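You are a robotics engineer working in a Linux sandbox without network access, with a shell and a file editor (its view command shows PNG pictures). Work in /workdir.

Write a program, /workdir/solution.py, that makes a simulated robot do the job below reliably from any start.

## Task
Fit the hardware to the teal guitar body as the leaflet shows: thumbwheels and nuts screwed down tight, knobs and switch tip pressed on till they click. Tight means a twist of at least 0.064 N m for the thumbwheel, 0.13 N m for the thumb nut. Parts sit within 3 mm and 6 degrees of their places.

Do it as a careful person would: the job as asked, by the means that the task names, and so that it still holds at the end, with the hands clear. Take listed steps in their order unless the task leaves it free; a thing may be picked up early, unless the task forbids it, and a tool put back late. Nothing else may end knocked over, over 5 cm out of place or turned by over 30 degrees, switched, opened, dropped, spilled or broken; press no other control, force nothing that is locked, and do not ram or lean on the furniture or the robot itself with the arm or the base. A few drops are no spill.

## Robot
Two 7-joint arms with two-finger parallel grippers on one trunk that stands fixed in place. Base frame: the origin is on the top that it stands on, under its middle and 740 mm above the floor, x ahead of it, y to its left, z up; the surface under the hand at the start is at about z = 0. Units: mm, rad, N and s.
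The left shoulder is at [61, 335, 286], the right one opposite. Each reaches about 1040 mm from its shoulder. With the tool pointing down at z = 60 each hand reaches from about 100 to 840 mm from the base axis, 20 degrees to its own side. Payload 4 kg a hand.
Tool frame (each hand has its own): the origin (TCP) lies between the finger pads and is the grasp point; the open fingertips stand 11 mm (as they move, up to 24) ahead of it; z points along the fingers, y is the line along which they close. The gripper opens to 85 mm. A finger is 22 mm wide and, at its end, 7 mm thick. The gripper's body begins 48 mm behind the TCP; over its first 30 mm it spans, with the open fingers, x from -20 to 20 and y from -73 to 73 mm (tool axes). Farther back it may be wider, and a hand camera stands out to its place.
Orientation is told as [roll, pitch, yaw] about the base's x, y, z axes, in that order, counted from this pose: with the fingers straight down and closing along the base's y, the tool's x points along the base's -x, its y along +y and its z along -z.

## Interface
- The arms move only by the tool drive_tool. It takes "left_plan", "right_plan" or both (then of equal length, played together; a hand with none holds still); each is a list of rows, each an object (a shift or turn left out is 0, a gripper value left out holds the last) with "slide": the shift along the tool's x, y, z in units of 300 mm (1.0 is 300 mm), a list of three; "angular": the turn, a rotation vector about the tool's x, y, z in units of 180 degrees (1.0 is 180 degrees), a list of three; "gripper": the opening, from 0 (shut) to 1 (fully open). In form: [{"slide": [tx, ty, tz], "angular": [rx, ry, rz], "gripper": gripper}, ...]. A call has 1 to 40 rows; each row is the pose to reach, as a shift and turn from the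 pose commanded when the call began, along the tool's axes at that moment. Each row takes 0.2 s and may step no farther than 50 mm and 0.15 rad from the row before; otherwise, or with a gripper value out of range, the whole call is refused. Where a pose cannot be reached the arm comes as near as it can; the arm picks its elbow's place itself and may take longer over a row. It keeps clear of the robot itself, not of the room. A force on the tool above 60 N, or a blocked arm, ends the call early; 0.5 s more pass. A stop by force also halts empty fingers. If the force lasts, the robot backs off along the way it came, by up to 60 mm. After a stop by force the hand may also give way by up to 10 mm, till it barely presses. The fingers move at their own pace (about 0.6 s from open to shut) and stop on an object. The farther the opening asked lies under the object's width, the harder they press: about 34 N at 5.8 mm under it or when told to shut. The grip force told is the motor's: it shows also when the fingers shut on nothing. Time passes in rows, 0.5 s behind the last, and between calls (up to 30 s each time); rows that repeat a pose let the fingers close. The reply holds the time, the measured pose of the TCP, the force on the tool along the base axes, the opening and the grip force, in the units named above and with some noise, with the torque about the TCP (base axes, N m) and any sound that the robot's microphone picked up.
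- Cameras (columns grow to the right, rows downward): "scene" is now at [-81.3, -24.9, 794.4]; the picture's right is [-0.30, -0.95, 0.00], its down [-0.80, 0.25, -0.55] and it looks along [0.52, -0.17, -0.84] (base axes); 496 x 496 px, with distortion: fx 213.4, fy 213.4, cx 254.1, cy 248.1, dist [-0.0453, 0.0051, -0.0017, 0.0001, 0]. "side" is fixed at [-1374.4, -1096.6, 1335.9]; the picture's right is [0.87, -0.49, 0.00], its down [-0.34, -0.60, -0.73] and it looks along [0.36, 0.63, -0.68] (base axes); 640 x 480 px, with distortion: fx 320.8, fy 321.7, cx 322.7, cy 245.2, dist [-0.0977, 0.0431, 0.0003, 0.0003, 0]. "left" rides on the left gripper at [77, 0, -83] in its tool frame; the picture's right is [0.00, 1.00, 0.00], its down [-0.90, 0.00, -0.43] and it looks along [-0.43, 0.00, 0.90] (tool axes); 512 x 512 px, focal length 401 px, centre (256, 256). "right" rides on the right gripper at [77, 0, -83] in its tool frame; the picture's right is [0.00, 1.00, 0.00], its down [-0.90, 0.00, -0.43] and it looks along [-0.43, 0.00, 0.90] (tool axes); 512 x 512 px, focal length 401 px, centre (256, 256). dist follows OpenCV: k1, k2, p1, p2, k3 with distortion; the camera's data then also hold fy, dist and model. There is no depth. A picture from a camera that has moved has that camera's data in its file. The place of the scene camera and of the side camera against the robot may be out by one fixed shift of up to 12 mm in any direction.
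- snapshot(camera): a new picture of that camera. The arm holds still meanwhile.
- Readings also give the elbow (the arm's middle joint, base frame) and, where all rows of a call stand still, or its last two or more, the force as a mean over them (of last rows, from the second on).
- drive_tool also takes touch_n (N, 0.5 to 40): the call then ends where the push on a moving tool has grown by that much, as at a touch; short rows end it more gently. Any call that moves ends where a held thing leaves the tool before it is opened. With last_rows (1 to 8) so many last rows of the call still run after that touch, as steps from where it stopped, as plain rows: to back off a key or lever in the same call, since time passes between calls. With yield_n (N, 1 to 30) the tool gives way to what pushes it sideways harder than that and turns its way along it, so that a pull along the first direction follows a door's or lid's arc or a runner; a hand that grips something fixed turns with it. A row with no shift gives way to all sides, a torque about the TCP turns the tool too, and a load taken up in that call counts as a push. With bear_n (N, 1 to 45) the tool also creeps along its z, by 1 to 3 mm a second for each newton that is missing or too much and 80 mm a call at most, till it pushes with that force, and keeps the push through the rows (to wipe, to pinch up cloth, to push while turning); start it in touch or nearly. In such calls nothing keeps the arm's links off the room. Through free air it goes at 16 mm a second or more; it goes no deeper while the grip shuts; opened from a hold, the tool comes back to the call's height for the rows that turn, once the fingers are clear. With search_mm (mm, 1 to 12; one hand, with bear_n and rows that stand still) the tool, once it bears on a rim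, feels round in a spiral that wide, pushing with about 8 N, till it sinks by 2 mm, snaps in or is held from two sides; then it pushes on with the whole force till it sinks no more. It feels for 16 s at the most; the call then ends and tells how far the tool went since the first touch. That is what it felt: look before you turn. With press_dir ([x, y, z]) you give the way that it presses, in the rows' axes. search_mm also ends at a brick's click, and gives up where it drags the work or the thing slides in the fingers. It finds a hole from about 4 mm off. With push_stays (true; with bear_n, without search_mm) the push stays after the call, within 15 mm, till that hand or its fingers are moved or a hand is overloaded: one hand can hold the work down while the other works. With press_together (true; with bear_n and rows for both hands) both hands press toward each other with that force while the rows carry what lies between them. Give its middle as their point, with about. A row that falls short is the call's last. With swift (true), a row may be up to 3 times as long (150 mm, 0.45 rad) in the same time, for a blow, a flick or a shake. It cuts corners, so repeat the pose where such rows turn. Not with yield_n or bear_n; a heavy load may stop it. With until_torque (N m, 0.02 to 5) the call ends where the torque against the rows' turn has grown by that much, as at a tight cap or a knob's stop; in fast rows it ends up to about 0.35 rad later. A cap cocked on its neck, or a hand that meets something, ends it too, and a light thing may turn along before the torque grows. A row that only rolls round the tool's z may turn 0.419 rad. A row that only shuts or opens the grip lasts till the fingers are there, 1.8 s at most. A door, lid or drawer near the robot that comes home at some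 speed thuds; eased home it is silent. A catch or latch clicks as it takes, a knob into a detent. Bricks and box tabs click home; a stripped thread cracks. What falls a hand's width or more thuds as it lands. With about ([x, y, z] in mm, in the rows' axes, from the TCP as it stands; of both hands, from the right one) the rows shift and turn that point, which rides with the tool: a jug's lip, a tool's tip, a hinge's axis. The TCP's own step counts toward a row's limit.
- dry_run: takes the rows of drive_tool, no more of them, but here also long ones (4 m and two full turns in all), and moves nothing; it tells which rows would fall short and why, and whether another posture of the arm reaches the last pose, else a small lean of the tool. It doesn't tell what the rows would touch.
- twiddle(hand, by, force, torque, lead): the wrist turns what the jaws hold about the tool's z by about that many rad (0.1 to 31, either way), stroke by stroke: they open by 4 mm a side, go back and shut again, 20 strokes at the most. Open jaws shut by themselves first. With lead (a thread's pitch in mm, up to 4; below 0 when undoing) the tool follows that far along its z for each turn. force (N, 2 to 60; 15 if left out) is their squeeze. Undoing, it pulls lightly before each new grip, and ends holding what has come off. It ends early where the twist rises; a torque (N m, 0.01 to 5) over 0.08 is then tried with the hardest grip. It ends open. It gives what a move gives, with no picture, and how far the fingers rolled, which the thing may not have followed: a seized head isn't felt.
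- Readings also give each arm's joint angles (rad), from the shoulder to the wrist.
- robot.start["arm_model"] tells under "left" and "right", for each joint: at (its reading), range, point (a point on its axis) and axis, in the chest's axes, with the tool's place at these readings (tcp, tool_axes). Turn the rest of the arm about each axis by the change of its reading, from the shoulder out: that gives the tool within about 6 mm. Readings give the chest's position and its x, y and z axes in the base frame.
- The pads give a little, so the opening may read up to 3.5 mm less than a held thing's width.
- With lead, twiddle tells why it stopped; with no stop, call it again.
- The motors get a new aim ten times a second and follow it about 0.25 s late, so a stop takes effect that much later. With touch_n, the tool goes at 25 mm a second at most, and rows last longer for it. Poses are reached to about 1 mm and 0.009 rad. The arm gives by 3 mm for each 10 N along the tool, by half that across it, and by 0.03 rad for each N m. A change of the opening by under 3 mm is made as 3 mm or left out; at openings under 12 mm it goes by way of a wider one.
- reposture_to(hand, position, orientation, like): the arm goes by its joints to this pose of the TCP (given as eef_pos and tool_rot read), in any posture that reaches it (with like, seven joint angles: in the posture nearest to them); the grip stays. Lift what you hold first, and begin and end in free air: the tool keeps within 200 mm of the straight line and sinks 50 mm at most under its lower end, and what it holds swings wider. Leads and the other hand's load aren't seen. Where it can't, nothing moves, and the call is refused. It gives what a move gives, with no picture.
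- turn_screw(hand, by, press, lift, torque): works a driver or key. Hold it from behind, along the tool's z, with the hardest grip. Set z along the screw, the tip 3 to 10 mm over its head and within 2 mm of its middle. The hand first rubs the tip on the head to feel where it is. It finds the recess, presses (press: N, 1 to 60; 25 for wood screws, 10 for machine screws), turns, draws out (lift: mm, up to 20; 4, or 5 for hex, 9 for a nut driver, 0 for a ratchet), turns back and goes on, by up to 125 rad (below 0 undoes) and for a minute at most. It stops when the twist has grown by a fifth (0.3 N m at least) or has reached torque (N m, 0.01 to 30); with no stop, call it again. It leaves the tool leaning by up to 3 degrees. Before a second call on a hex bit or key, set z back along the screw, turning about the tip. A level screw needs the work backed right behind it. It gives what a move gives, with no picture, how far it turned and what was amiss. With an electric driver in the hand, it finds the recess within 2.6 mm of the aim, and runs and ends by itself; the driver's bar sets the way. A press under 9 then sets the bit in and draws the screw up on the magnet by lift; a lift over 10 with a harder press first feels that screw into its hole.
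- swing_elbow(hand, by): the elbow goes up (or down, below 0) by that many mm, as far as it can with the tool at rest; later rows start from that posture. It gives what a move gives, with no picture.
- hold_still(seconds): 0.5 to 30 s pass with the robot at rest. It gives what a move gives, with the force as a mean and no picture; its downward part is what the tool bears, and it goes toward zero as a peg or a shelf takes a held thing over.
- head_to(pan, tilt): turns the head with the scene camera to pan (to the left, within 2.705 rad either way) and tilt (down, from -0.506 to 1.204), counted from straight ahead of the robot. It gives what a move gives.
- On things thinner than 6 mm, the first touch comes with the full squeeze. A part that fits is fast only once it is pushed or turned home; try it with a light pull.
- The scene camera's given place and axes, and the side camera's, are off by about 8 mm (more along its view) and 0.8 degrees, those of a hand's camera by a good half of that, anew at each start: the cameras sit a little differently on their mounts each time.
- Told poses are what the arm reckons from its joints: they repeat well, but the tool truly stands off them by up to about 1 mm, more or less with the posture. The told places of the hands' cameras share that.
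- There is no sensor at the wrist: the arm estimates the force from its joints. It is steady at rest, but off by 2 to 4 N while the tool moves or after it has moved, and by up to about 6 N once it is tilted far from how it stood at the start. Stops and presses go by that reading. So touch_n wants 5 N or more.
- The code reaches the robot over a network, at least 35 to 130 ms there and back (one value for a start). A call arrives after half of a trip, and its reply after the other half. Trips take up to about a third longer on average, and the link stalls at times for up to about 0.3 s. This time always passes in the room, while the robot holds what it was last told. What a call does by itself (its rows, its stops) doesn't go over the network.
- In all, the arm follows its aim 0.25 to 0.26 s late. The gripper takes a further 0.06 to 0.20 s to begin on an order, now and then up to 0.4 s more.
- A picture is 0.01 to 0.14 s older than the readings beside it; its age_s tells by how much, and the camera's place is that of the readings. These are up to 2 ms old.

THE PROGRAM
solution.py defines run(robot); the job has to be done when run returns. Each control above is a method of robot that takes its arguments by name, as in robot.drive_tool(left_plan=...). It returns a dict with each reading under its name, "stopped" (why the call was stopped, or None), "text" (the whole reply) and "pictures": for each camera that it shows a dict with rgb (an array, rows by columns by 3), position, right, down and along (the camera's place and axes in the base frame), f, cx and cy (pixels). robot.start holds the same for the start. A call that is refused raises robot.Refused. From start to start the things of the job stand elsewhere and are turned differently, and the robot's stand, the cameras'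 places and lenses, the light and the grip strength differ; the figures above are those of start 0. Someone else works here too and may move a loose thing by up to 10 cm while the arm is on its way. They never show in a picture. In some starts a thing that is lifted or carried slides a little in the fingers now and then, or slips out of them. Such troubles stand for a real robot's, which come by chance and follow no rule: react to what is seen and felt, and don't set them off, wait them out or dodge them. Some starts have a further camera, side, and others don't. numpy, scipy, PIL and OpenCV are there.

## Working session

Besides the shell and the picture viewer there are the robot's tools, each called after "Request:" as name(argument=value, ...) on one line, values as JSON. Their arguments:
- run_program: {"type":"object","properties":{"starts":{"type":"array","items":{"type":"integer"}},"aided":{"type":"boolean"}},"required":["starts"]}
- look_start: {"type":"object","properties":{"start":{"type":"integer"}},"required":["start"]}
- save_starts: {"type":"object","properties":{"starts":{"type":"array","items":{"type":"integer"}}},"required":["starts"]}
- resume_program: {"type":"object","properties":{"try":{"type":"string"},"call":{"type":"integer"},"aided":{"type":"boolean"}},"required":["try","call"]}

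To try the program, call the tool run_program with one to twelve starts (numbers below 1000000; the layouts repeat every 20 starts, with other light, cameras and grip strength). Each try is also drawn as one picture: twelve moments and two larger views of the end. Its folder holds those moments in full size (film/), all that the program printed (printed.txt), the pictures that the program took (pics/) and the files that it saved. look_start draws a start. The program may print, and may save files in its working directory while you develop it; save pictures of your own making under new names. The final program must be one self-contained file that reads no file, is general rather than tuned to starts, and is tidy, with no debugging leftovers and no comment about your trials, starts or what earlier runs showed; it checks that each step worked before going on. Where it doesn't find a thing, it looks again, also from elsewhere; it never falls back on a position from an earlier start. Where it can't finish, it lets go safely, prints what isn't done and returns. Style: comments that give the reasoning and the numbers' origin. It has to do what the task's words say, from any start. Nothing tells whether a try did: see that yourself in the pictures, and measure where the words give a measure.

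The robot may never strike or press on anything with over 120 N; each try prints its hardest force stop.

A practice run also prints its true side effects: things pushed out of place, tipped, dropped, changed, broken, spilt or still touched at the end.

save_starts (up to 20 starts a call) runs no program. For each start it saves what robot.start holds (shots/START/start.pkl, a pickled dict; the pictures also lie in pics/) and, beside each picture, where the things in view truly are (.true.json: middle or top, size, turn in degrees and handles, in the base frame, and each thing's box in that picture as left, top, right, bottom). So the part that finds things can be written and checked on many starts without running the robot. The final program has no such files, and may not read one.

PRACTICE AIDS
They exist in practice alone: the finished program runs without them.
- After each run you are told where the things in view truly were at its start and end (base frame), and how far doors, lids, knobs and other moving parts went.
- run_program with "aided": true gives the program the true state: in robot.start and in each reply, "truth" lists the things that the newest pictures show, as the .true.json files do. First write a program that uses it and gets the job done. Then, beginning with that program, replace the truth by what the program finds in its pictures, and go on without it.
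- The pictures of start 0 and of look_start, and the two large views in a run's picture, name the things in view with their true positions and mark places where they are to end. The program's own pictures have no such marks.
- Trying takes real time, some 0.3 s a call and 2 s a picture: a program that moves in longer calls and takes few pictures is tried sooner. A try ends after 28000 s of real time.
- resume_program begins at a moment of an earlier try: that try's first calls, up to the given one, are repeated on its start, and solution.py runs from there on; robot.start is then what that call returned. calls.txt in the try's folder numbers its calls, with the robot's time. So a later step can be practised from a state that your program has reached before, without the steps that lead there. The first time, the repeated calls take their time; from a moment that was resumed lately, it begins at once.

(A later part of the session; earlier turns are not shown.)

```bash
cd /workdir; cat src/h_find.py; cat dev/tail.py; cat dev/rv.py
```

```text
# ---------------------------------------------------------------- the table and what stands on it

def ground_kinds(view, points):
    """For each point, whether the picture shows mat, wood or the teal body there."""
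    pixels = view.project(points)
    tones = view.tones(sample(cv2.blur(view.rgb, (3, 3)), pixels))
    return np.array([within(tones, MAT) > 0.6, within(tones, WOOD) > 0.6, tones[..., 1] < -0.15]) & view.shows(pixels)


def shaped(mask, operation, size):
    """A morphological operation with a disc that is size cells wide."""
    disc = cv2.getStructuringElement(cv2.MORPH_ELLIPSE, (size, size))
    return cv2.morphologyEx(mask.astype(np.uint8), operation, disc) > 0


class Room:
    """The room above the table. Whatever a camera has looked through onto bare ground is free;
    the rest is taken as filled, up to a little over the leaflet's 265 mm."""
    CELL, LEVELS = 6, 47

    def __init__(self, views, body, prisms, earlier=None):
        self.grid = grid = earlier.grid if earlier else Grid((-120, body.p[1] - 800), (900, body.p[1] + 800), self.CELL)
        ground = grid.at(MAT_TOP / 2)
        mat, wood, _ = np.sum([ground_kinds(view, ground) for view in views], 0)
        shown = np.sum([view.shows(view.project(ground)) for view in views], 0)
        outline = body.apply(lifted(OUTLINE, 0))
        guitar = shaped(grid.fill(outline), cv2.MORPH_DILATE, 7)
        # Dark grey is mat only if it joins the ground round the body: shade looks just the same.
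        pieces, _ = ndimage.label(shaped((2 * mat > shown) | guitar, cv2.MORPH_OPEN, 7))
        on_mat = (pieces == grid.lookup(pieces.astype(np.float32), body.p[None])[0]) & (2 * mat > shown)
        self.mat = cv2.boxPoints(cv2.minAreaRect(grid.xy[on_mat].astype(np.float32)))
        self.on_mat = grid.fill(self.mat)
        table = hull(np.vstack([grid.xy[shaped(wood > 0, cv2.MORPH_OPEN, 5)], self.mat]))
        self.wall = table[:, 0].max()
        clear, blocked = np.sum([self.carve(view, outline, prisms) for view in views], 0, np.uint8)
        levels = np.arange(self.LEVELS)[:, None, None] * self.CELL
        heights = np.where(clear > 0, levels, self.LEVELS * self.CELL).min(0)
        # Other kits stand beyond the mat's ends. Their glass valves let the ground show, but not their caps.
        along, ends = body.local(ground)[..., 0], body.local(lifted(self.mat, 0))[:, 0]
        beyond = (along < ends.min()) | (along > ends.max())
        caps = (clear == 0) & (blocked > 1) & (np.roll(clear, -2, 0) > 0) & (levels < 120) & beyond
        # More pictures let more rays through the glass, so caps that have once been seen are kept.
        self.caps = np.maximum((caps * (levels + self.CELL)).max(0), earlier.caps if earlier else 0)
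        heights = np.maximum(heights, self.caps)
        # The body, the parts and the robot's own feet, which stand before x = 130, have exact shapes instead.
        tall = (heights > 30) & (grid.fill(table) > 0) & (ground[..., 0] > 130) & (grid.fill(outline) == 0)
        tall = shaped(tall, cv2.MORPH_OPEN, 3)
        # Their wooden holder passes for table too, so they get a low, wide foot.
        foot = tall | shaped(tall, cv2.MORPH_DILATE, 5) & beyond
        self.heights = np.where(tall, heights, 30 * foot)
        free = self.heights[..., None] <= np.arange(self.LEVELS + 30) * self.CELL
        self.space = ndimage.distance_transform_edt(free) * self.CELL
        level = (self.on_mat == 1) & (mat > 0), (self.on_mat == 0) & (wood > 0) & (ground[..., 0] > 130)
        self.flat = sum(ndimage.distance_transform_edt(ndimage.binary_fill_holes(area) & ~foot & (self.on_mat == 1 - k))
                        for k, area in enumerate(level)) * self.CELL

    def bare(self, view, grid):
        mat, wood, _ = ground_kinds(view, grid.at(MAT_TOP / 2))
        return wood | mat & (grid.fill(self.mat) > 0)

    def carve(self, view, outline, prisms):
        """For each level and cell, whether this camera looks past it at the ground, and whether at something else."""
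        grid, eye = self.grid, view.camera.p
        fine = Grid(grid.low, grid.xy[-1, -1], 3)

        def cast(xy, z):
            return eye[:2] + (xy[..., :2] - eye[:2]) * eye[2] / max(eye[2] - z, 1)

        parts = fine.fill(*(hull(np.vstack([prism.polygon, cast(prism.polygon, prism.top)])) for prism in prisms))
        guitar = shaped(fine.fill(outline, cast(outline, BODY_TOP)), cv2.MORPH_DILATE, 5)
        shown = view.shows(view.project(fine.at(0)))
        strange = shown & ~(self.bare(view, fine) | guitar & ground_kinds(view, fine.at(0))[2])
        # Glass and print have gaps that pass for ground: specks go, then gaps are closed and a margin is added.
        strange = shaped(strange & ~shaped(parts, cv2.MORPH_DILATE, 5), cv2.MORPH_OPEN, 3)
        strange = shaped(shaped(strange, cv2.MORPH_CLOSE, 13), cv2.MORPH_DILATE, 3)
        verdict = (shaped(shown, cv2.MORPH_ERODE, 5) * (1 + strange)).astype(np.uint8)
        verdicts = np.array([sample(verdict, fine.pixels(cast(grid.xy, z)), cv2.INTER_NEAREST, cv2.BORDER_CONSTANT)
                             * (z < eye[2] - 40) for z in range(0, self.LEVELS * self.CELL, self.CELL)])
        return verdicts == 1, verdicts == 2

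    def floor(self, point):
        return MAT_TOP * float(self.grid.lookup(self.on_mat, np.array([point]))[0])

    def gaps(self, centres, radii):
        cells = (centres - [*self.grid.low, 0]) / self.CELL
        space = ndimage.map_coordinates(self.space, np.moveaxis(cells, -1, 0), order=1, mode='nearest')
        return np.minimum(space - self.CELL / 2, self.wall - centres[..., 0]) - radii


# ---------------------------------------------------------------- finding parts

def propose(field, grid, posture):
    """Where the edges in a field of directions run like the posture's, as (score, place, yaw)."""
    shrink = 2 if posture.kind.radius > 20 else 1
    field = cv2.resize(field, None, fx=1 / shrink, fy=1 / shrink, interpolation=cv2.INTER_AREA)
    (rows, columns, _), half = field.shape, math.ceil(60 / shrink)
    # The field's rows run along x, so an edge at the angle a to x has the doubled angle pi - 2a there.
    agreement = [np.pad(cv2.transform(field, 100 * np.array([[-math.cos(a), math.sin(a)]])).astype(np.int16), half)
                 for a in np.arange(16) * math.pi / 8]
    yaws = np.arange(0, posture.period or 0.01, math.pi / (20 * shrink))
    sums = np.zeros((len(yaws), rows, columns), np.int16)
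    for total, yaw in zip(sums, yaws):
        edges = posture.edges.moved(upright((0, 0, 0), yaw))
        bins = np.round(np.arctan2(edges.tangents[:, 1], edges.tangents[:, 0]) * 16 / math.pi).astype(int) % 16
        for direction, (i, j) in zip(bins, np.round(edges.points[:, :2] / shrink).astype(int) + half):
            total += agreement[direction][i:i + rows, j:j + columns]
    best = sums.max(0) / (100 * len(posture.edges.points))
    peaks = np.argwhere((best >= cv2.dilate(best, np.ones((9, 9)))) & (best > (0.3 if posture.period else 0.45)))
    return [(best[i, j], grid.low + shrink * np.array([i, j]) + (shrink - 1) / 2, yaws[sums[:, i, j].argmax()])
            for i, j in peaks]


def shows_marks(view, kind, frame):
    """Whether the face that is up has the kind's poles or saddles: steel on the black pickup, else gold."""
    marks, face = (view.tones(np.median(view.colours(view.project(frame.apply(points))), 0))
                   for points in (lifted(kind.marks, kind.height), kind.standing.face))
    lighter, warmer, _ = marks - face
    return lighter > 0.15 if kind is BLACK_PICKUP else warmer > 0.2


def paint_fits(view, posture, frame):
    """0 to 1: whether the picture has the part's colours there."""
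    kind = posture.kind
    colours = view.colours(view.project(frame.apply(posture.face)))
    tones = view.tones(np.median(colours, 0))
    fit = within(tones, (BLACK[0], STEEL[1]) if kind in PICKUPS else kind.paint)
    # Under a lamp's glare gold turns as white as steel; such a picture tells little.
    if np.median(colours[:, 1]) > 235 and kind.paint in (STEEL, GOLD):
        fit = max(fit, 0.8)
    if kind is TIP:
        # Orange is far redder than gold; their tones differ little where there is hardly any blue.
        fit *= tones[1] / 2 - tones[2] > 0.38
    if kind in PICKUPS and posture is kind.standing:
        # Black shines like steel, so the poles tell the two apart.
        fit *= shows_marks(view, BLACK_PICKUP, frame) == (kind is BLACK_PICKUP)
    if len(kind.marks) and posture is kind.inverted:
        fit *= not shows_marks(view, kind, frame)
    return float(fit)


def sightings(view, postures, room, anywhere):
    """What may be parts in these postures, each given with its floor's height, as (score, posture, frame)."""
    grid, fields = view.footprint(), {}
    grounds = room.bare(view, grid).astype(np.uint8), ground_kinds(view, grid.at(BODY_TOP))[2].astype(np.uint8)
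    for posture, foot in postures:
        bare = grounds[int(foot > BODY_TOP / 2)]
        z = 4 * round((foot + posture.height) / 4)
        if z not in fields:
            pixels = view.project(grid.at(z))
            # Wood grain stays under 2.5 levels a mm.
            fields[z] = directions(view.colours(pixels), 0.8, 2.5) * view.shows(pixels)[..., None]
        for _, place, yaw in sorted(propose(fields[z], grid, posture), key=lambda p: -p[0])[:25]:
            frame = upright([*place, foot], yaw)
            # Parts lie on bare ground, unlike their pictures on the leaflet and the knobs of other things.
            free = min(1.0, max(grid.lookup(bare, frame.apply(posture.around)).mean() / 0.5, 0.8 * anywhere))
            if free * paint_fits(view, posture, frame) > 0.4:
                frame, match = locate([view], posture.kind.edges.moved(posture.offset), frame,
                                      [1, 1, 0, 0, 0, 0.05 * bool(posture.period)])
                yield match[0] * free * paint_fits(view, posture, frame), posture, frame


def search(views, postures, room, anywhere):
    """Join the sightings of several pictures to parts, as (score, part), the best first."""
    groups = []
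    for number, view in enumerate(views):
        for score, posture, frame in sorted(sightings(view, postures, room, anywhere), key=lambda s: -s[0]):
            group = next((g for g in groups if g[0] is posture and np.linalg.norm(g[1].p - frame.p) < 8), None)
            if group is None:
                groups.append([posture, frame, {number: score}])
            else:
                if score > max(group[2].values()):
                    group[1] = frame
                group[2].setdefault(number, score)
    found = []
    for posture, frame, scores in groups:
        # A part may be hidden in the other pictures, but a second sighting makes it surer.
        first, second = sorted([*scores.values(), 0], reverse=True)[:2]
        found.append((0.75 * first + 0.25 * max(second, first / 2), Part(posture.kind, frame @ posture.offset)))
    return sorted(found, key=lambda item: -item[0])


import pickle, time, traceback
np.set_printoptions(suppress=True, linewidth=220, precision=2)
cv2.setNumThreads(1)
_LOG = []; _T = [0.0]; _N = [0]; _VIEWS = []; _FITS = []
def log(*a):
    if not _LOG: _LOG.append(open('log.txt', 'w'))
    print(f'{_T[0]:6.0f} #{_N[0]}', *[round(float(x), 2) if isinstance(x, (float, np.floating)) else x for x in a], file=_LOG[0], flush=True)
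def log_call(arm, control, args):
    r = arm.reply; _T[0] = r['time']
    extra = [l for l in r['text'].split('\n') if l and not re.match(r'(time|left_|right_|chest|head pan|(left|right) joints allow)', l)]
    if r['stopped'] or extra: log('      ', control, {k: v for k, v in args.items() if not k.endswith('plan')}, '->', r['stopped'], '|', ' / '.join(extra)[:260])
def log_view(arm, view):
    _N[0] += 1
    _VIEWS.append(dict(n=_N[0], arm=arm.name, jpg=cv2.imencode('.png', view.rgb.astype(np.uint8))[1] if False else None, told=(view.told.p, view.told.R), focal=view.focal, centre=view.centre, mount=arm.mount, grey=arm.grey, tool=(view.tool.p, view.tool.R), w=arm.width, t=_T[0],
        load=arm.load and arm.load.kind.name, held=arm.load and (arm.held.p, arm.held.R)))
    view.n = _N[0]
    with open('views.pkl', 'ab') as f: pickle.dump(_VIEWS[-1], f)
def log_fit(views, edges, pose):
    with open('fits.pkl', 'ab') as f: pickle.dump(([v.n for v in views], pose.p, pose.R, edges.name), f)
def log_state(b):
    pickle.dump(dict(body=(b.body.p, b.body.R), parts=[(p.kind.name, p.pose.p, p.pose.R) for p in b.parts], heights=b.room.heights, mat=b.room.mat, mounts=[a.mount for a in b.arms], greys=[a.grey for a in b.arms]), open('state.pkl', 'wb'))
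def log_step(b, kind, seat):
    log('---', kind.name, seat.p)
    P = lambda p: p and (p.p, p.R)
    part = lambda p: dict(kind=p.kind.name, pose=P(p.pose), ends_known=p.ends_known, fast=p.fast, seat=P(p.seat), home=p.home and p.kind.seats.index(p.home))
    with open('steps.pkl', 'ab') as f: pickle.dump(dict(n=_N[0], t=_T[0], kind=kind.name, seat=kind.seats.index(seat), body=P(b.body), parts=[part(p) for p in b.parts], phantoms=[part(p) for p in b.phantoms],
        failures=[P(p) for p in b.failures], plank=[(p.polygon, p.top) for p in b.plank], overviews=[v.n for v in b.overviews],
        arms=[dict(reply={k: v for k, v in a.reply.items() if k != 'pictures'}, aim=P(a.aim), parked=a.parked, load=a.load and b.parts.index(a.load), held=P(a.held), holding=a.holding) for a in b.arms]), f)
def run(robot):
    fitter = Fitter(robot)
    try:
        fitter.survey()
        gave = 0
        for kind in globals().get('only', lambda f: LEAFLET_ORDER)(fitter):
            for seat in kind.seats:
                try:
                    if gave < 3: fitter.fit(kind, seat)
                except Exception as trouble:
                    gave += 1
                    print('gave up', trouble); log('GAVE UP', traceback.format_exc()); fitter.finish()
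    except Exception as trouble: print('Stopped', trouble); log('STOP', traceback.format_exc())
    try: fitter.finish()
    except Exception: log(traceback.format_exc()); print(traceback.format_exc()[-400:])
    log('END cpu', time.process_time())

def drill(f, kind, how, rng):
    """Dev only: let a part fall, or mislead the program about which way up it is; then let it stand the part up again."""
    seat = kind.seats[0]
    log('=== drill', kind.name, how)
    for _ in range(4):
        loose = [p for p in f.parts if p.kind is kind and p.seat is None]
        move = f.next_move(loose[0], seat)
        if how == 'lie':
            loose[0].swap_ends(); move = f.next_move(loose[0], seat); marks, kind.marks = kind.marks, np.zeros((0, 2)); edges = kind.edges
            kind.edges = edges + edges.moved(kind.inverted.offset)[len(solid(kind.outline, 0, kind.height).points):]
            try: ok = f.take(move)
            finally:
                kind.marks, kind.edges = marks, edges
                if not move.arm.load: loose[0].swap_ends()
        else: ok = f.take(move)
        if ok: break
    arm = move.arm
    if how == 'lie': f.hand_over(arm)
    else:
        spots = f.free_spots(arm.load, arm.pose.p)[:8] if how != 'body' else [f.body.apply([rng.uniform(-120, 100), rng.uniform(-70, 70), 0]) for _ in range(8)]
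        poses = [Pose(s + UP * rng.uniform(90, 130), tool_axes(rng.uniform(0, 6.28), rng.uniform(-.3, .6)) @ turn([rng.choice([-1, 1]) * rng.uniform(.7, 1.5), 0, 0])) for s in spots for _ in range(40)]
        poses = [p for p in poses if arm.strain(p) < 1 and f.clearance(arm, [p], arm.hand(), f.obstacles() + f.idle_arm(arm), 15)[0] > 0]
        for p in poses:
            with contextlib.suppress(Trouble):
                f.go(arm, p); break
        arm.grip(arm.width + 25); arm.grip(0); arm.settle(); log('dropped at', arm.pose.p)
        f.recover(arm, False)
    done = []
    def insert(arm, seat):
        part = arm.load; f.set_aside(arm); log('drill done', kind.name, part.middle); print('drill done', kind.name, part.middle.round()); part.home = seat; done.append(part)
    def next_move(part, seat):
        return Fitter.next_move(f, part, seat)
    f.insert = insert
    keep = [p for p in f.parts if p.kind is kind and any(np.linalg.norm(o.middle - p.middle[:2]) < 3 for o in f.origins)]
    for p in keep: p.seat = f.body.inverse() @ p.pose
    try: f.fit(kind, seat)
    finally:
        del f.insert
        for p in done: p.home = None
        for p in keep: p.seat = None

def drills(f, plans):
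    key = int(abs(f.robot.start['left_eef_pos'][0]) * 10 + abs(f.robot.start['right_eef_pos'][1]) * 1000)
    rng = np.random.default_rng(key)
    for kind, how in plans:
        try: drill(f, kind, how, rng)
        except Exception as trouble:
            print('drill failed', kind.name, trouble); log('DRILL FAILED', traceback.format_exc()); f.finish()
    return []
"""Views of a run: R=load('012_start9'); R[n] is a View."""
from ds import *
import json,os
from mont import mont
def stream(f):
    out=[]
    if not os.path.exists(f): return out
    with open(f,'rb') as h:
        while True:
            try: out.append(pickle.load(h))
            except EOFError: return out
class Run:
    def __init__(s,name):
        s.d=glob.glob('/workdir/runs/'+name+'*')[0] if not os.path.isdir('/workdir/runs/'+name) else '/workdir/runs/'+name
        s.meta={m['n']:m for m in stream(s.d+'/views.pkl')}
        s.fits=stream(s.d+'/fits.pkl')
        s.state=pickle.load(open(s.d+'/state.pkl','rb')) if os.path.exists(s.d+'/state.pkl') else None
        s.files=[(f,json.load(open(f[:-3]+'json'))) for f in sorted(glob.glob(s.d+'/pics/*.png'),key=lambda f:int(os.path.basename(f).split('_')[0])) if ('left' in f or 'right' in f) and not os.path.basename(f).startswith('000_')]
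    def file(s,n):
        m=s.meta[n]
        if n<=len(s.files) and np.linalg.norm(np.array(s.files[n-1][1]['position'])-m['told'][0])<0.3: return s.files[n-1][0]
        c=[(np.linalg.norm(np.array(j['position'])-m['told'][0])+0.001*abs(k+1-n),f) for k,(f,j) in enumerate(s.files)]
        d,f=min(c); assert d<1,('no picture',n); return f
    def __getitem__(s,n):
        m=s.meta[n]; p,R=m['told']
        v=View(dict(rgb=cv2.imread(s.file(n))[...,::-1],position=p,right=R[:,0],down=R[:,1],along=R[:,2],f=m['focal'][0],fy=m['focal'][1],cx=m['centre'][0],cy=m['centre'][1]))
        k=int(m['arm']=='right')
        v.remount(m['mount'] if np.any(m['mount']) or not s.state else s.state['mounts'][k]); v.grey=m['grey'] if m['grey'] is not None or not s.state else s.state['greys'][k]
        v.tool=Pose(*m['tool']); v.n=n; v.meta=m
        for c in hand_corners(m['w']): v.hide(v.tool.apply(c))
        return v
KINDS={k.name:k for k in LEAFLET_ORDER}
def crop(v,at,half=60,zoom=4,edges=(),gamma=1.0):
    c=v.project(np.array(at,float)); x0,y0=int(c[0])-half,int(c[1])-half
    im=(255*(v.rgb[...,::-1]/255)**gamma).astype(np.uint8)
    M=np.array([[zoom,0,-x0*zoom+(zoom-1)/2],[0,zoom,-y0*zoom+(zoom-1)/2]],float)
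    im=cv2.warpAffine(im,M,(2*half*zoom,)*2,flags=cv2.INTER_CUBIC)
    for e,col in zip(edges,[(0,0,255),(0,255,0),(255,0,255)]):
        for p in v.project(e.points[e.seen_from(v.camera.p)]):
            q=M@[p[0],p[1],1]; cv2.circle(im,(int(round(q[0])),int(round(q[1]))),1,col,-1)
    cv2.putText(im,'#%d'%v.n,(3,14),0,0.5,(0,255,255),1)
    return im

class Fake:
    """Enough of a robot for planning."""
    class Refused(Exception): pass
    start={f'{n}_{k}':v for n in('left','right') for k,v in (('eef_pos',[0,0,0]),('tool_rot',[0,0,0]),('gripper_width',85))}
    start['pictures']={n:dict(rgb=np.zeros((512,512,3)),position=[0,0,0],right=[1,0,0],down=[0,1,0],along=[0,0,1],f=401,cx=256,cy=256) for n in ('left','right')}
def set_pose(arm,pose,w=None):
    r=arm.reply=dict(arm.reply); n=arm.name
    r[n+'_eef_pos']=pose.p; r[n+'_tool_rot']=Rotation.from_matrix(pose.R@np.diag([-1.,1,-1])).as_euler('xyz')
    r[n+'_joint angles']=arm.joints_for(pose); r[n+'_elbow']=arm.elbow_for(pose)[1]; arm.aim=pose
    if w is not None: r[n+'_gripper_width']=w
def offline(b):
    for a in b.arms:
        a.can_follow=lambda rows:True; a.raise_elbow=lambda:None; a.settle=lambda:None
        def drive(rows,opening=None,a=a,**o): set_pose(a,rows[-1],opening); a.last=rows
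        a.drive=drive
    return b
def from_survey(R):
    b=Fitter(Fake); s=R.state; b.body=Pose(*s['body']); b.parts=[Part(KINDS[k],Pose(p,Rm)) for k,p,Rm in s['parts']]
    b.overviews=[R[n] for n in R.meta if R.meta[n]['grey'] is None]
    for a,m,g in zip(b.arms,s['mounts'],s['greys']): a.mount=m; a.grey=g; set_pose(a,a.parking()); a.parked=True
    b.first_views=list(b.overviews); b.origins=[p.prism() for p in b.parts]; b.map_room(); return offline(b)

def from_step(R,n):
    """The state at the last step that began at or before picture n."""
    s=[s for s in stream(R.d+'/steps.pkl') if s['n']<=n][-1]; b=from_survey(R); P=lambda x:x and Pose(*x)
    def part(d):
        p=Part(KINDS[d['kind']],P(d['pose'])); p.ends_known=d['ends_known']; p.fast=d['fast']; p.seat=P(d['seat']); p.home=None if d['home'] is None else p.kind.seats[d['home']]; return p
    extra=len(s['overviews'])>len(b.overviews)
    b.body=P(s['body']); b.parts=[part(d) for d in s['parts']]; b.phantoms=[part(d) for d in s['phantoms']]; b.failures=[P(x) for x in s['failures']]; b.plank=[Prism(p,t,.5) for p,t in s['plank']]
    if extra: b.overviews=[R[k] for k in s['overviews']]; b.map_room()
    for a,d in zip(b.arms,s['arms']):
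        a.reply=d['reply']; a.aim=P(d['aim']); a.parked=d['parked']; a.load=None if d['load'] is None else b.parts[d['load']]; a.held=P(d['held']); a.holding=d['holding']
    b.kind=KINDS[s['kind']]; b.seat=b.kind.seats[s['seat']]
    return b
```

```bash
cd /workdir; cat src/j_bench.py
```

```text
# ---------------------------------------------------------------- getting about over the bench

HIGH = 305.0    # with the TCP this high the fingers pass over everything on the bench
# Places on the table to look at, in the body's frame: parts lie up to 520 mm along and 310 mm across from it.
SURVEY = [(-520, -90), (-520, 90), (-370, 230), (-370, 0), (-370, -230), (-170, -230), (-170, 0), (-170, 230),
          (40, -230), (260, -230), (260, 0), (260, 230), (440, 230), (440, 0), (440, -230)]
# Views for calibrating a camera: the wrist's roll, the lean, the distance, and the place on the body.
# Different rolls tell the camera's shift from the body's, different leans its tilt from its shift.
CALIBRATION = [(-1.9, 0, 200, 60, 25), (-1.3, 0.5, 230, 90, -25), (-0.6, -0.2, 180, 40, 0), (0, 0.5, 190, 30, 30),
               (0, 0.1, 160, 70, -30), (0.6, -0.2, 240, 60, 0), (1.3, 0.5, 200, 40, -25), (1.9, 0, 190, 80, 25)]

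Choice = collections.namedtuple('Choice', 'cost pose')
Move = collections.namedtuple('Move', 'cost arm part width pick target')
NO_CHOICE = Choice(math.inf, None)


def aimed(spot, heading, lean, distance=None):
    """The tool pose from which the hand's camera looks at spot; with no distance, from HIGH."""
    axes = tool_axes(heading, lean)
    along, offset = axes @ HAND_CAMERA.R[:, 2], axes @ HAND_CAMERA.p
    return Pose(spot - (distance or (spot[2] - offset[2] - HIGH) / along[2]) * along - offset, axes)


class Bench:
    """What is known of the bench, and how the arms get about over it."""

    def __init__(self, robot):
        self.robot = robot
        self.arms = [Arm(robot, 'left'), Arm(robot, 'right')]
        self.body = None
        self.room = None
        self.parts = []
        self.plank = []         # the rest on which the pickguard and the switch ring are kept
        self.overviews = []
        self.first_views = []   # the survey's pictures,
        self.origins = []       # and the parts as they stood in them
        self.phantoms = []      # what looked like a part from afar but not from near, once for each time
        self.failures = []      # tool poses that did not work out

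    # ---- obstacles

    def things(self, but=None):
        """All that has a known shape, as prisms."""
        loads = [arm.load for arm in self.arms]
        shapes = [(OUTLINE, 0, 0)] + FITTINGS
        return ([Prism(self.body.apply(lifted(polygon, 0)), self.body.p[2] + top, 0.7) for polygon, _, top in shapes]
                + self.plank + [part.prism() for part in self.parts if part is not but and part not in loads])

    def obstacles(self, but=None):
        everywhere = box(4000, 4000)
        if self.room is not None:
            return ROBOT_FEET + MAST + self.things(but) + [self.room, Prism(everywhere, 0), Prism(self.room.mat, MAT_TOP, 8)]
        # Before the survey all is taken as filled up to the leaflet's height, and the wall as close behind it.
        wall = [] if self.body is None else [Prism(box(2000, 4000, self.body.p[0] + 1350), 2000)]
        return ROBOT_FEET + MAST + wall + [Prism(everywhere, 270)]

    def other(self, arm):
        return self.arms[arm is self.arms[0]]

    def idle_arm(self, arm):
        """The other arm as it will stand while this one works."""
        other = self.other(arm)
        return other.rods(other.parking(), other.elbow_for(other.parking())[1])

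    @staticmethod
    def clearance(arm, poses, hand, obstacles, margin=0.0):
        centres, radii = arm.balls(poses, hand)
        return np.min([obstacle.gaps(centres, radii + margin).min(1) for obstacle in obstacles], 0)

    # ---- travel

    def go(self, arm, goal, but=None):
        """Take the arm to goal by a free way, with the other arm parked."""
        self.park(self.other(arm))
        if not (self.travel(arm, goal, but) or self.to_middle(arm) and self.travel(arm, goal, but)):
            self.failures.append(goal)
            raise Trouble(f'the {arm.name} arm has no free way to {goal.p.round()}')

    def park(self, arm):
        def parks():
            return any(self.travel(arm, arm.parking(azimuth)) for azimuth in (1.2, 1.0, 1.4))

        arm.parked = arm.parked or parks() or self.to_middle(arm) and parks()

    def to_middle(self, arm):
        """From low over the body there are ways under the other arm and past the mast that others lack."""
        if self.room is None or np.linalg.norm(arm.aim.p - self.body.p) < 150:
            return False
        poses = [Pose(self.body.p + UP * 85, tool_axes(heading)) for heading in np.arange(8) * math.pi / 4]
        return any(self.travel(arm, pose) for pose in sorted(poses, key=arm.strain)[:3])

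    def travel(self, arm, goal, but=None):
        """Returns whether there was a free way."""
        arm.raise_elbow()
        hand, other = arm.hand(), self.other(arm)
        obstacles = self.obstacles(but) + other.rods(other.pose, other.read('elbow'))
        # Up and down it may be as tight as at the ends; across, 7 mm are kept from everything if that can be.
        tight = min(0, self.clearance(arm, [arm.aim, goal], hand, obstacles).min()) - 0.5
        for margin in (7, 1):
            refusals = 0
            for up, across, down in arm.routes(goal):
                in_place = across[0].gap(across[-1]) < (2, 0.02)
                if (refusals < 12 and (in_place or self.clearance(arm, across, hand, obstacles, margin).min() > 0)
                        and self.clearance(arm, up + down, hand, obstacles).min() > tight):
                    rows = paced(up) + paced(across) + paced(down)
                    if arm.can_follow(rows):
                        arm.parked = False
                        stopped = arm.drive(rows)
                        if stopped:
                            raise Trouble(f'the {arm.name} arm was stopped on its way: {stopped}')
                        return True
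                    refusals += 1
        log('   no way', arm.name, goal.p)  # DEV
        return False

    # ---- looking round

    def look_from(self, arm, choices):
        """A picture from the best of these poses that the arm gets to, in a list; none if there is no such pose."""
        choices = [Choice(cost + arm.strain(pose), pose) for cost, pose in choices if arm.strain(pose) < math.inf]
        if choices:
            gaps = self.clearance(arm, [pose for _, pose in choices], arm.hand(), self.obstacles() + self.idle_arm(arm), 9)
            ranked = sorted((cost + max(0, 1 - gap / AMPLE), k) for k, ((cost, _), gap) in enumerate(zip(choices, gaps)) if gap > 0)
            for _, k in ranked[:3]:
                with contextlib.suppress(Trouble):
                    self.go(arm, choices[k].pose)
                    return [arm.look()]
                arm.check_load()
        log('   no view')  # DEV
        return []

    def overview(self, arm, spot):
        """Look at a place from high up, as straight down as the arm allows."""
        if arm.load is None and arm.width < FULL_OPEN - 3 and arm.aim.p[2] > 150:
            arm.grip(FULL_OPEN)
        roll = arm.polar(arm.aim)[5]
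        poses = [(lean, aimed(spot, heading, lean)) for heading in np.arange(16) * math.pi / 8
                 for lean in (-0.3, -0.15, 0, 0.2, 0.45, 0.65, 0.85)]
        return self.look_from(arm, [Choice(2 * abs(lean - CAMERA_TILT) + 0.2 * abs(arm.polar(pose)[5] - roll), pose)
                                    for lean, pose in poses])

    def nearer_arm(self, spot):
        return min(self.arms, key=lambda arm: np.linalg.norm(spot - arm.shoulder))

    def survey_spots(self):
        return [self.body.apply([u, v, -BODY_TOP]) for u, v in SURVEY]

    def find_body(self):
        """Find the body with the head's camera; failing that, with the arms out of the way and the head turned."""
        grid, yaws = Grid((0, -800), (800, 800), 5), np.radians(np.arange(-180, 180, 4))
        score, body = spot_body(View(self.robot.start['pictures']['scene']), grid, yaws)
        for pan in (0, -0.6, 0.6):
            if score > 0.6:
                break
            for arm in self.arms:
                self.park(arm)
            self.robot.head_to(pan=pan, tilt=1.0)
            picture = self.robot.snapshot(camera='scene')['pictures']['scene']
            score, body = max((score, body), spot_body(View(picture), grid, yaws), key=lambda match: match[0])
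        if score < 0.4:
            raise Trouble('the teal body is not in view')
        self.body = body

    def refind_body(self, arm):
        """Look at the whole body from above, in case it has been moved. Returns the pictures."""
        views = self.overview(arm, self.body.p)
        for view in views:
            score, body = respot_body(view, self.body, 130)
            log('body from above', score, body.p, body.yaw)  # DEV
            if score > 0.45:
                self.set_body(body)
        return views

    def set_body(self, body):
        self.body = body
        for part in self.parts:
            if part.seat is not None:
                part.pose = body @ part.seat

    def calibrate(self, arm):
        for _ in range(3):
            views = []
            for roll, best_lean, distance, u, v in CALIBRATION:
                poses = [(lean, aimed(self.body.apply([u, v, 0]), heading, lean, distance))
                         for heading in np.arange(24) * math.pi / 12 for lean in (-0.2, 0, 0.25, 0.5)]
                views += self.look_from(arm, [Choice(2 * abs(arm.polar(pose)[5] - roll) + 2 * abs(lean - best_lean), pose)
                                              for lean, pose in poses])
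            if len(views) > 3:
                mount, body, share = calibrate(views, self.body)
                log('calibrated', arm.name, mount[:3], np.degrees(mount[3:]), body.p, np.degrees(body.yaw), share, len(views))  # DEV
                if share > 0.75:
                    arm.mount = mount
                    self.set_body(body)
                    return
            self.refind_body(arm)
        raise Trouble(f'the {arm.name} camera does not show the recesses of the body where they should be')

    def survey(self):
        """Map the bench from high up, calibrate both hand cameras on the body, and find the parts."""
        self.find_body()
        seen = {}
        for arm in self.arms:
            seen[arm] = self.refind_body(arm)
            spots = [spot for spot in self.survey_spots() if self.nearer_arm(spot) is arm]
            for spot in spots[::-arm.side]:
                seen[arm] += self.overview(arm, spot)
            arm.grey = mat_colour(seen[arm], self.body)
            for view in seen[arm]:
                view.grey = arm.grey
            self.overviews += seen[arm]
        self.map_room()
        for arm in self.arms[::-1]:
            self.calibrate(arm)
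            for view in seen[arm]:
                view.remount(arm.mount)
        postures = [(kind.standing, 1 + kind.rest) for kind in LEAFLET_ORDER] + [(TIP.lying, 1)]
        self.adopt(search(self.overviews, postures, self.room, False), 0.42)
        self.first_views, self.origins = list(self.overviews), [part.prism() for part in self.parts]
        self.room = None
        self.map_room()
        log_state(self)  # DEV

    def map_room(self):
        prisms = self.origins + self.plank + [part.prism() for part in self.parts]
        self.room = Room(self.overviews, self.body, prisms, self.room)

    def look_round(self, part):
        """Room that no camera has looked through counts as filled, so more pictures may open a way to a part."""
        for by in ((0, 0, 0), (50, 0, 0), (0, 50, 0), (-50, 0, 0), (0, -50, 0)):
            self.overviews += self.overview(self.nearer_arm(part.middle), part.middle + by)
        self.map_room()

    def free_seats(self, kind):
        return [seat for seat in kind.seats if not any(part.home is seat for part in self.parts)]

    def could_be(self, part):
        """Whether a part seen here is still missing, is on the table or the body, and is not where another is."""
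        kind, middle = part.kind, part.middle
        # The table begins under the robot.
        on_table = -30 < middle[0] < self.room.wall
        over_body = self.things()[0].gaps(middle[None] * [1, 1, 0], 1.0)[0] < 0
        # Parts are laid out apart; later they may have fallen against each other, or onto their seat.
        core = middle + (0.3 if self.origins else 0.8) * (part.pose.apply(kind.corners) - middle)
        taken = any(other.prism().gaps(np.vstack([core, middle]) * [1, 1, 0], 0.01).min() < 0 for other in self.parts)
        on_seat = any(np.linalg.norm((self.body.local(middle) - seat.p)[:2]) < 5 for seat in self.free_seats(kind))
        return (on_table and over_body == (middle[2] > 30) and (on_seat or not taken) and self.doubts(part) < 2
                and len(kind.seats) > sum(other.kind is kind for other in self.parts))

    def adopt(self, found, least):
        """Take over the best of these (score, part). Returns whether there was any."""
        count = len(self.parts)
        for score, part in sorted(found, key=lambda item: -item[0]):
            if score > least and self.could_be(part):
                self.ground(part)
                self.parts.append(part)
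                log('found', part.kind.name, part.middle, round(part.frame.yaw, 2), 'lies' * int(part.lies), 'inverted' * int(part.inverted), score)  # DEV
        kept = [part.pose.apply(lifted(box(100, 24) if part.kind is GUARD else circle(24), 0))
                for part in self.parts if part.kind.rest and 8 < part.frame.p[2] < 20]
        if kept and any(part.kind.rest for part in self.parts[count:]):
            self.plank = [Prism(hull(np.vstack(kept)), self.room.floor(kept[0].mean(0)) + GUARD.rest, 0.5)]
        return len(self.parts) > count

    def likelihood(self, part, views):
        """0 to 1. A part looks right from all sides, is hardly inside other things, and is new since the survey."""
        posture, edges = part.posture, part.posture.edges.moved(part.frame)
        views = [view for view in views if view.shows(view.project(edges.points)).mean() > 0.6]
        if not views:
            return 0.0
        frame, match = locate(views, part.kind.edges.moved(posture.offset), part.frame,
                              [1, 1, 0.5, 0, 0, 0.05 * bool(posture.period)])
        part.pose = frame @ posture.offset
        score = np.median(match * [paint_fits(view, posture, frame) for view in views])
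        crowded = min(thing.gaps(part.middle[None], 0.0)[0] for thing in ROBOT_FEET + [self.room]) < 0
        if all(np.linalg.norm(origin.middle - part.middle[:2]) > 10 for origin in self.origins):
            shifts = np.array(list(itertools.product(span(3, 1.5), span(3, 1.5), [0])))
            before = max(agreement(view, edges, shifts).max() for view in self.first_views) / len(edges.points)
            score *= 1 - max(0, before - 0.3)    # mere grain agrees by up to 0.3
        return score * (0.6 if crowded else 1) * (0.8 if len(views) < 2 else 1)

    def doubts(self, part):
        """How often this part has been looked for in vain at its place."""
        return sum(other.kind is part.kind and np.linalg.norm(other.middle - part.middle) < 10 for other in self.phantoms)

    def ground(self, part):
        """Planning goes by the floors' true heights, so the few mm that pictures are off are taken out."""
        floor, foot = self.room.floor(part.middle), part.frame.p[2]
        for level in (floor, floor + part.kind.rest, self.body.p[2]):
            if abs(level - foot) < 4:
                part.pose = part.pose.shifted(UP * (level - foot))
                break

    def seek(self, kind, near=None):
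        """Look for a missing part round the place where it last was, and then all over the bench."""
        postures = [(posture, floor) for posture in kind.postures for floor in (1, self.body.p[2])]
        postures += [(kind.standing, 1 + kind.rest)] * bool(kind.rest)
        spots = sorted(self.survey_spots() + [self.body.p], key=lambda spot: self.nearer_arm(spot).parked)
        rounds = [spots[k:k + 4] for k in range(0, len(spots), 4)]
        if near is not None:
            rounds[:0] = near + [(0, 0, 0), (40, 40, 0)], near + [(110, 0, 0), (0, 130, 0), (-110, 0, 0), (0, -130, 0)]
        views, guesses = [], [Part(kind, self.body @ seat) for seat in self.free_seats(kind)]
        for places in rounds:
            new = [view for spot in places for view in self.overview(self.nearer_arm(spot), spot * [1, 1, 0])]
            views += new
            guesses += [part for _, part in search(new, postures, self.room, True) if self.could_be(part)][:10]
            found = [(self.likelihood(part, views), part) for part in guesses]
            log('seek', kind.name, [(round(float(s), 2), *p.middle.round().tolist()) for s, p in sorted(found, key=lambda i: -i[0])[:3]])  # DEV
            # Parts come to 0.65 and more, look-alikes to under 0.5; a doubtful one is tried only in the end.
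            if self.adopt(found, 0.33 if places is rounds[-1] else 0.55):
                return
        self.phantoms.clear()
        raise Trouble(f'no {kind.name} is to be seen on the bench')

    # ---- choosing grips

    def easiest(self, arm, poses, hand, obstacles):
        """Of these tool poses, the one that is best reached straight from above."""
        strains = [max(arm.strain(pose), arm.strain(pose.shifted(50 * UP))) for pose in poses]
        choices = [Choice(strain, pose) for strain, pose in zip(strains, poses) if strain < math.inf]
        if not choices:
            return NO_CHOICE
        columns = [pose.shifted(rise * UP) for _, pose in choices for rise in (0, 15, 40, 75)]
        gaps = self.clearance(arm, columns, hand, obstacles + self.idle_arm(arm)).reshape(-1, 4).min(1)
        rated = [Choice(strain + 2 * max(0, 1 - gap / AMPLE) ** 2 + self.bad_luck(pose), pose)
                 for (strain, pose), gap in zip(choices, gaps) if gap > 0]
        return min(rated, key=lambda choice: choice.cost, default=NO_CHOICE)

    def handiest(self, poses, hand, obstacles):
        """The arm that gets best to one of these poses, and that pose. Changing arms takes time."""
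        choices = {arm: self.easiest(arm, poses, hand, obstacles) for arm in self.arms}
        arm = min(choices, key=lambda arm: choices[arm].cost + 0.3 * arm.parked)
        if choices[arm].pose is None:
            raise Trouble(f'neither hand gets to {poses[0].p.round()}')
        return arm, choices[arm].pose

    def bad_luck(self, pose):
        """What has failed once is tried in another way if there is one."""
        return sum(1.5 for failure in self.failures
                   if np.linalg.norm((failure.p - pose.p)[:2]) < 15 and failure.gap(pose)[1] < 0.35)

    @staticmethod
    def releases(kind, held, target):
        """The tool poses that put a part held like this at target, with the hand on top and the fingers level."""
        _, across, along = (target.R[2] @ kind.turns @ held.R.T).T
        return [target @ Pose(R=axes) @ held.inverse() for axes in kind.turns[(abs(across) < 0.15) & (along < -0.44)]]

    def placing(self, arm, kind, held, width, target, obstacles):
        """The tool pose at which to let go. It may be a little high where the fingers have no room."""
        # On the body a part has to be 2.5 mm into its guide before it is let go.
        guided = kind.entry - self.body.local(target.p)[2] - 2.5
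        best, poses = NO_CHOICE, self.releases(kind, held, target)
        for drop in (0, 2.2, 4, 5.6, 6.8):
            if drop <= guided and 0.15 * drop < best.cost:
                cost, pose = self.easiest(arm, [pose.shifted(drop * UP) for pose in poses],
                                          hand_balls(width, SPARE), obstacles)
                best = min(best, Choice(cost + 0.15 * drop, pose), key=lambda choice: choice.cost)
        return best

    def moves(self, part, targets):
        """For each of the targets that the part can be taken to in one grip, the easiest way to do so."""
        obstacles, options, frame = self.obstacles(part), grips(part, part.needs_both_hands), part.frame
        turns = [frame] if part.lies else [frame @ alike for alike in part.kind.alike]
        nominal = [(frame @ grip.tool).inverse() @ part.pose for grip in options]

        @functools.cache
        def picking(k, arm):
            poses = [turned @ options[k].tool for turned in turns]
            return self.easiest(arm, poses, hand_balls(options[k].width, SPARE), obstacles)

        for target in targets:
            best = Move(math.inf, None, part, 0, None, target)
            for (k, grip), arm in itertools.product(enumerate(options), self.arms):
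                cost = grip.cost + 0.3 * arm.parked
                if (cost < best.cost and self.releases(part.kind, nominal[k], target)
                        and cost + picking(k, arm).cost < best.cost):
                    picking_cost, pick = picking(k, arm)
                    cost += picking_cost + self.placing(arm, part.kind, gripped(pick, part), grip.width, target, obstacles).cost
                    if cost < best.cost:
                        best = Move(cost, arm, part, grip.width, pick, target)
            if best.arm:
                yield best

    def free_spots(self, part, near):
        """Level, roomy places on the table for this part, the handiest first and 60 mm apart."""
        room, radius = self.room, part.kind.radius
        points = room.grid.at(0)[::2, ::2][room.flat[::2, ::2] > radius + 8]
        gaps = np.min([thing.gaps(points, radius + 20) for thing in self.things(part) + ROBOT_FEET + [room]], 0)
        spots = []
        for k in np.argsort(np.linalg.norm((points - near)[:, :2], axis=1) - 6 * np.minimum(gaps, 30)):
            if gaps[k] > 0 and len(spots) < 30 and all(np.linalg.norm(points[k] - spot) > 60 for spot in spots):
                spots.append(points[k] + UP * room.floor(points[k]))
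        return spots

    def next_move(self, part, seat):
        """Straight to its seat if one grip does it; else to a place on the table from which one does."""
        kind, target = part.kind, self.body @ seat
        if part.needs_both_hands:
            return next(self.moves(part, [part.pose]), None)
        for move in self.moves(part, [target] * part.stands):
            return move
        spots = self.free_spots(part, (part.middle + target.p) / 2 if part.stands else part.middle)
        if not part.inverted:
            yaws = np.arange(0, kind.period or 0.1, math.pi / 4)
            for move in self.moves(part, [upright(spot, yaw) for spot in spots for yaw in yaws]):
                if any(self.moves(Part(kind, move.target), [target])):
                    return move
        if not part.stands:
            # It cannot be stood up in one grip, so it is first laid down with its hole where a hand can lean towards.
            own = part.frame.inverse() @ part.pose if part.lies else kind.lying.offset
            laid = [Part(kind, upright(spot, yaw) @ own) for spot in spots[:12] for yaw in np.arange(8) * math.pi / 4]
            ranked = sorted((onward.cost + k / 100, k) for k, other in enumerate(laid)
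                            for onward in self.moves(other, [other.frame]))
            return next(self.moves(part, [laid[k].pose for _, k in ranked[:20]]), None)
        return None
```

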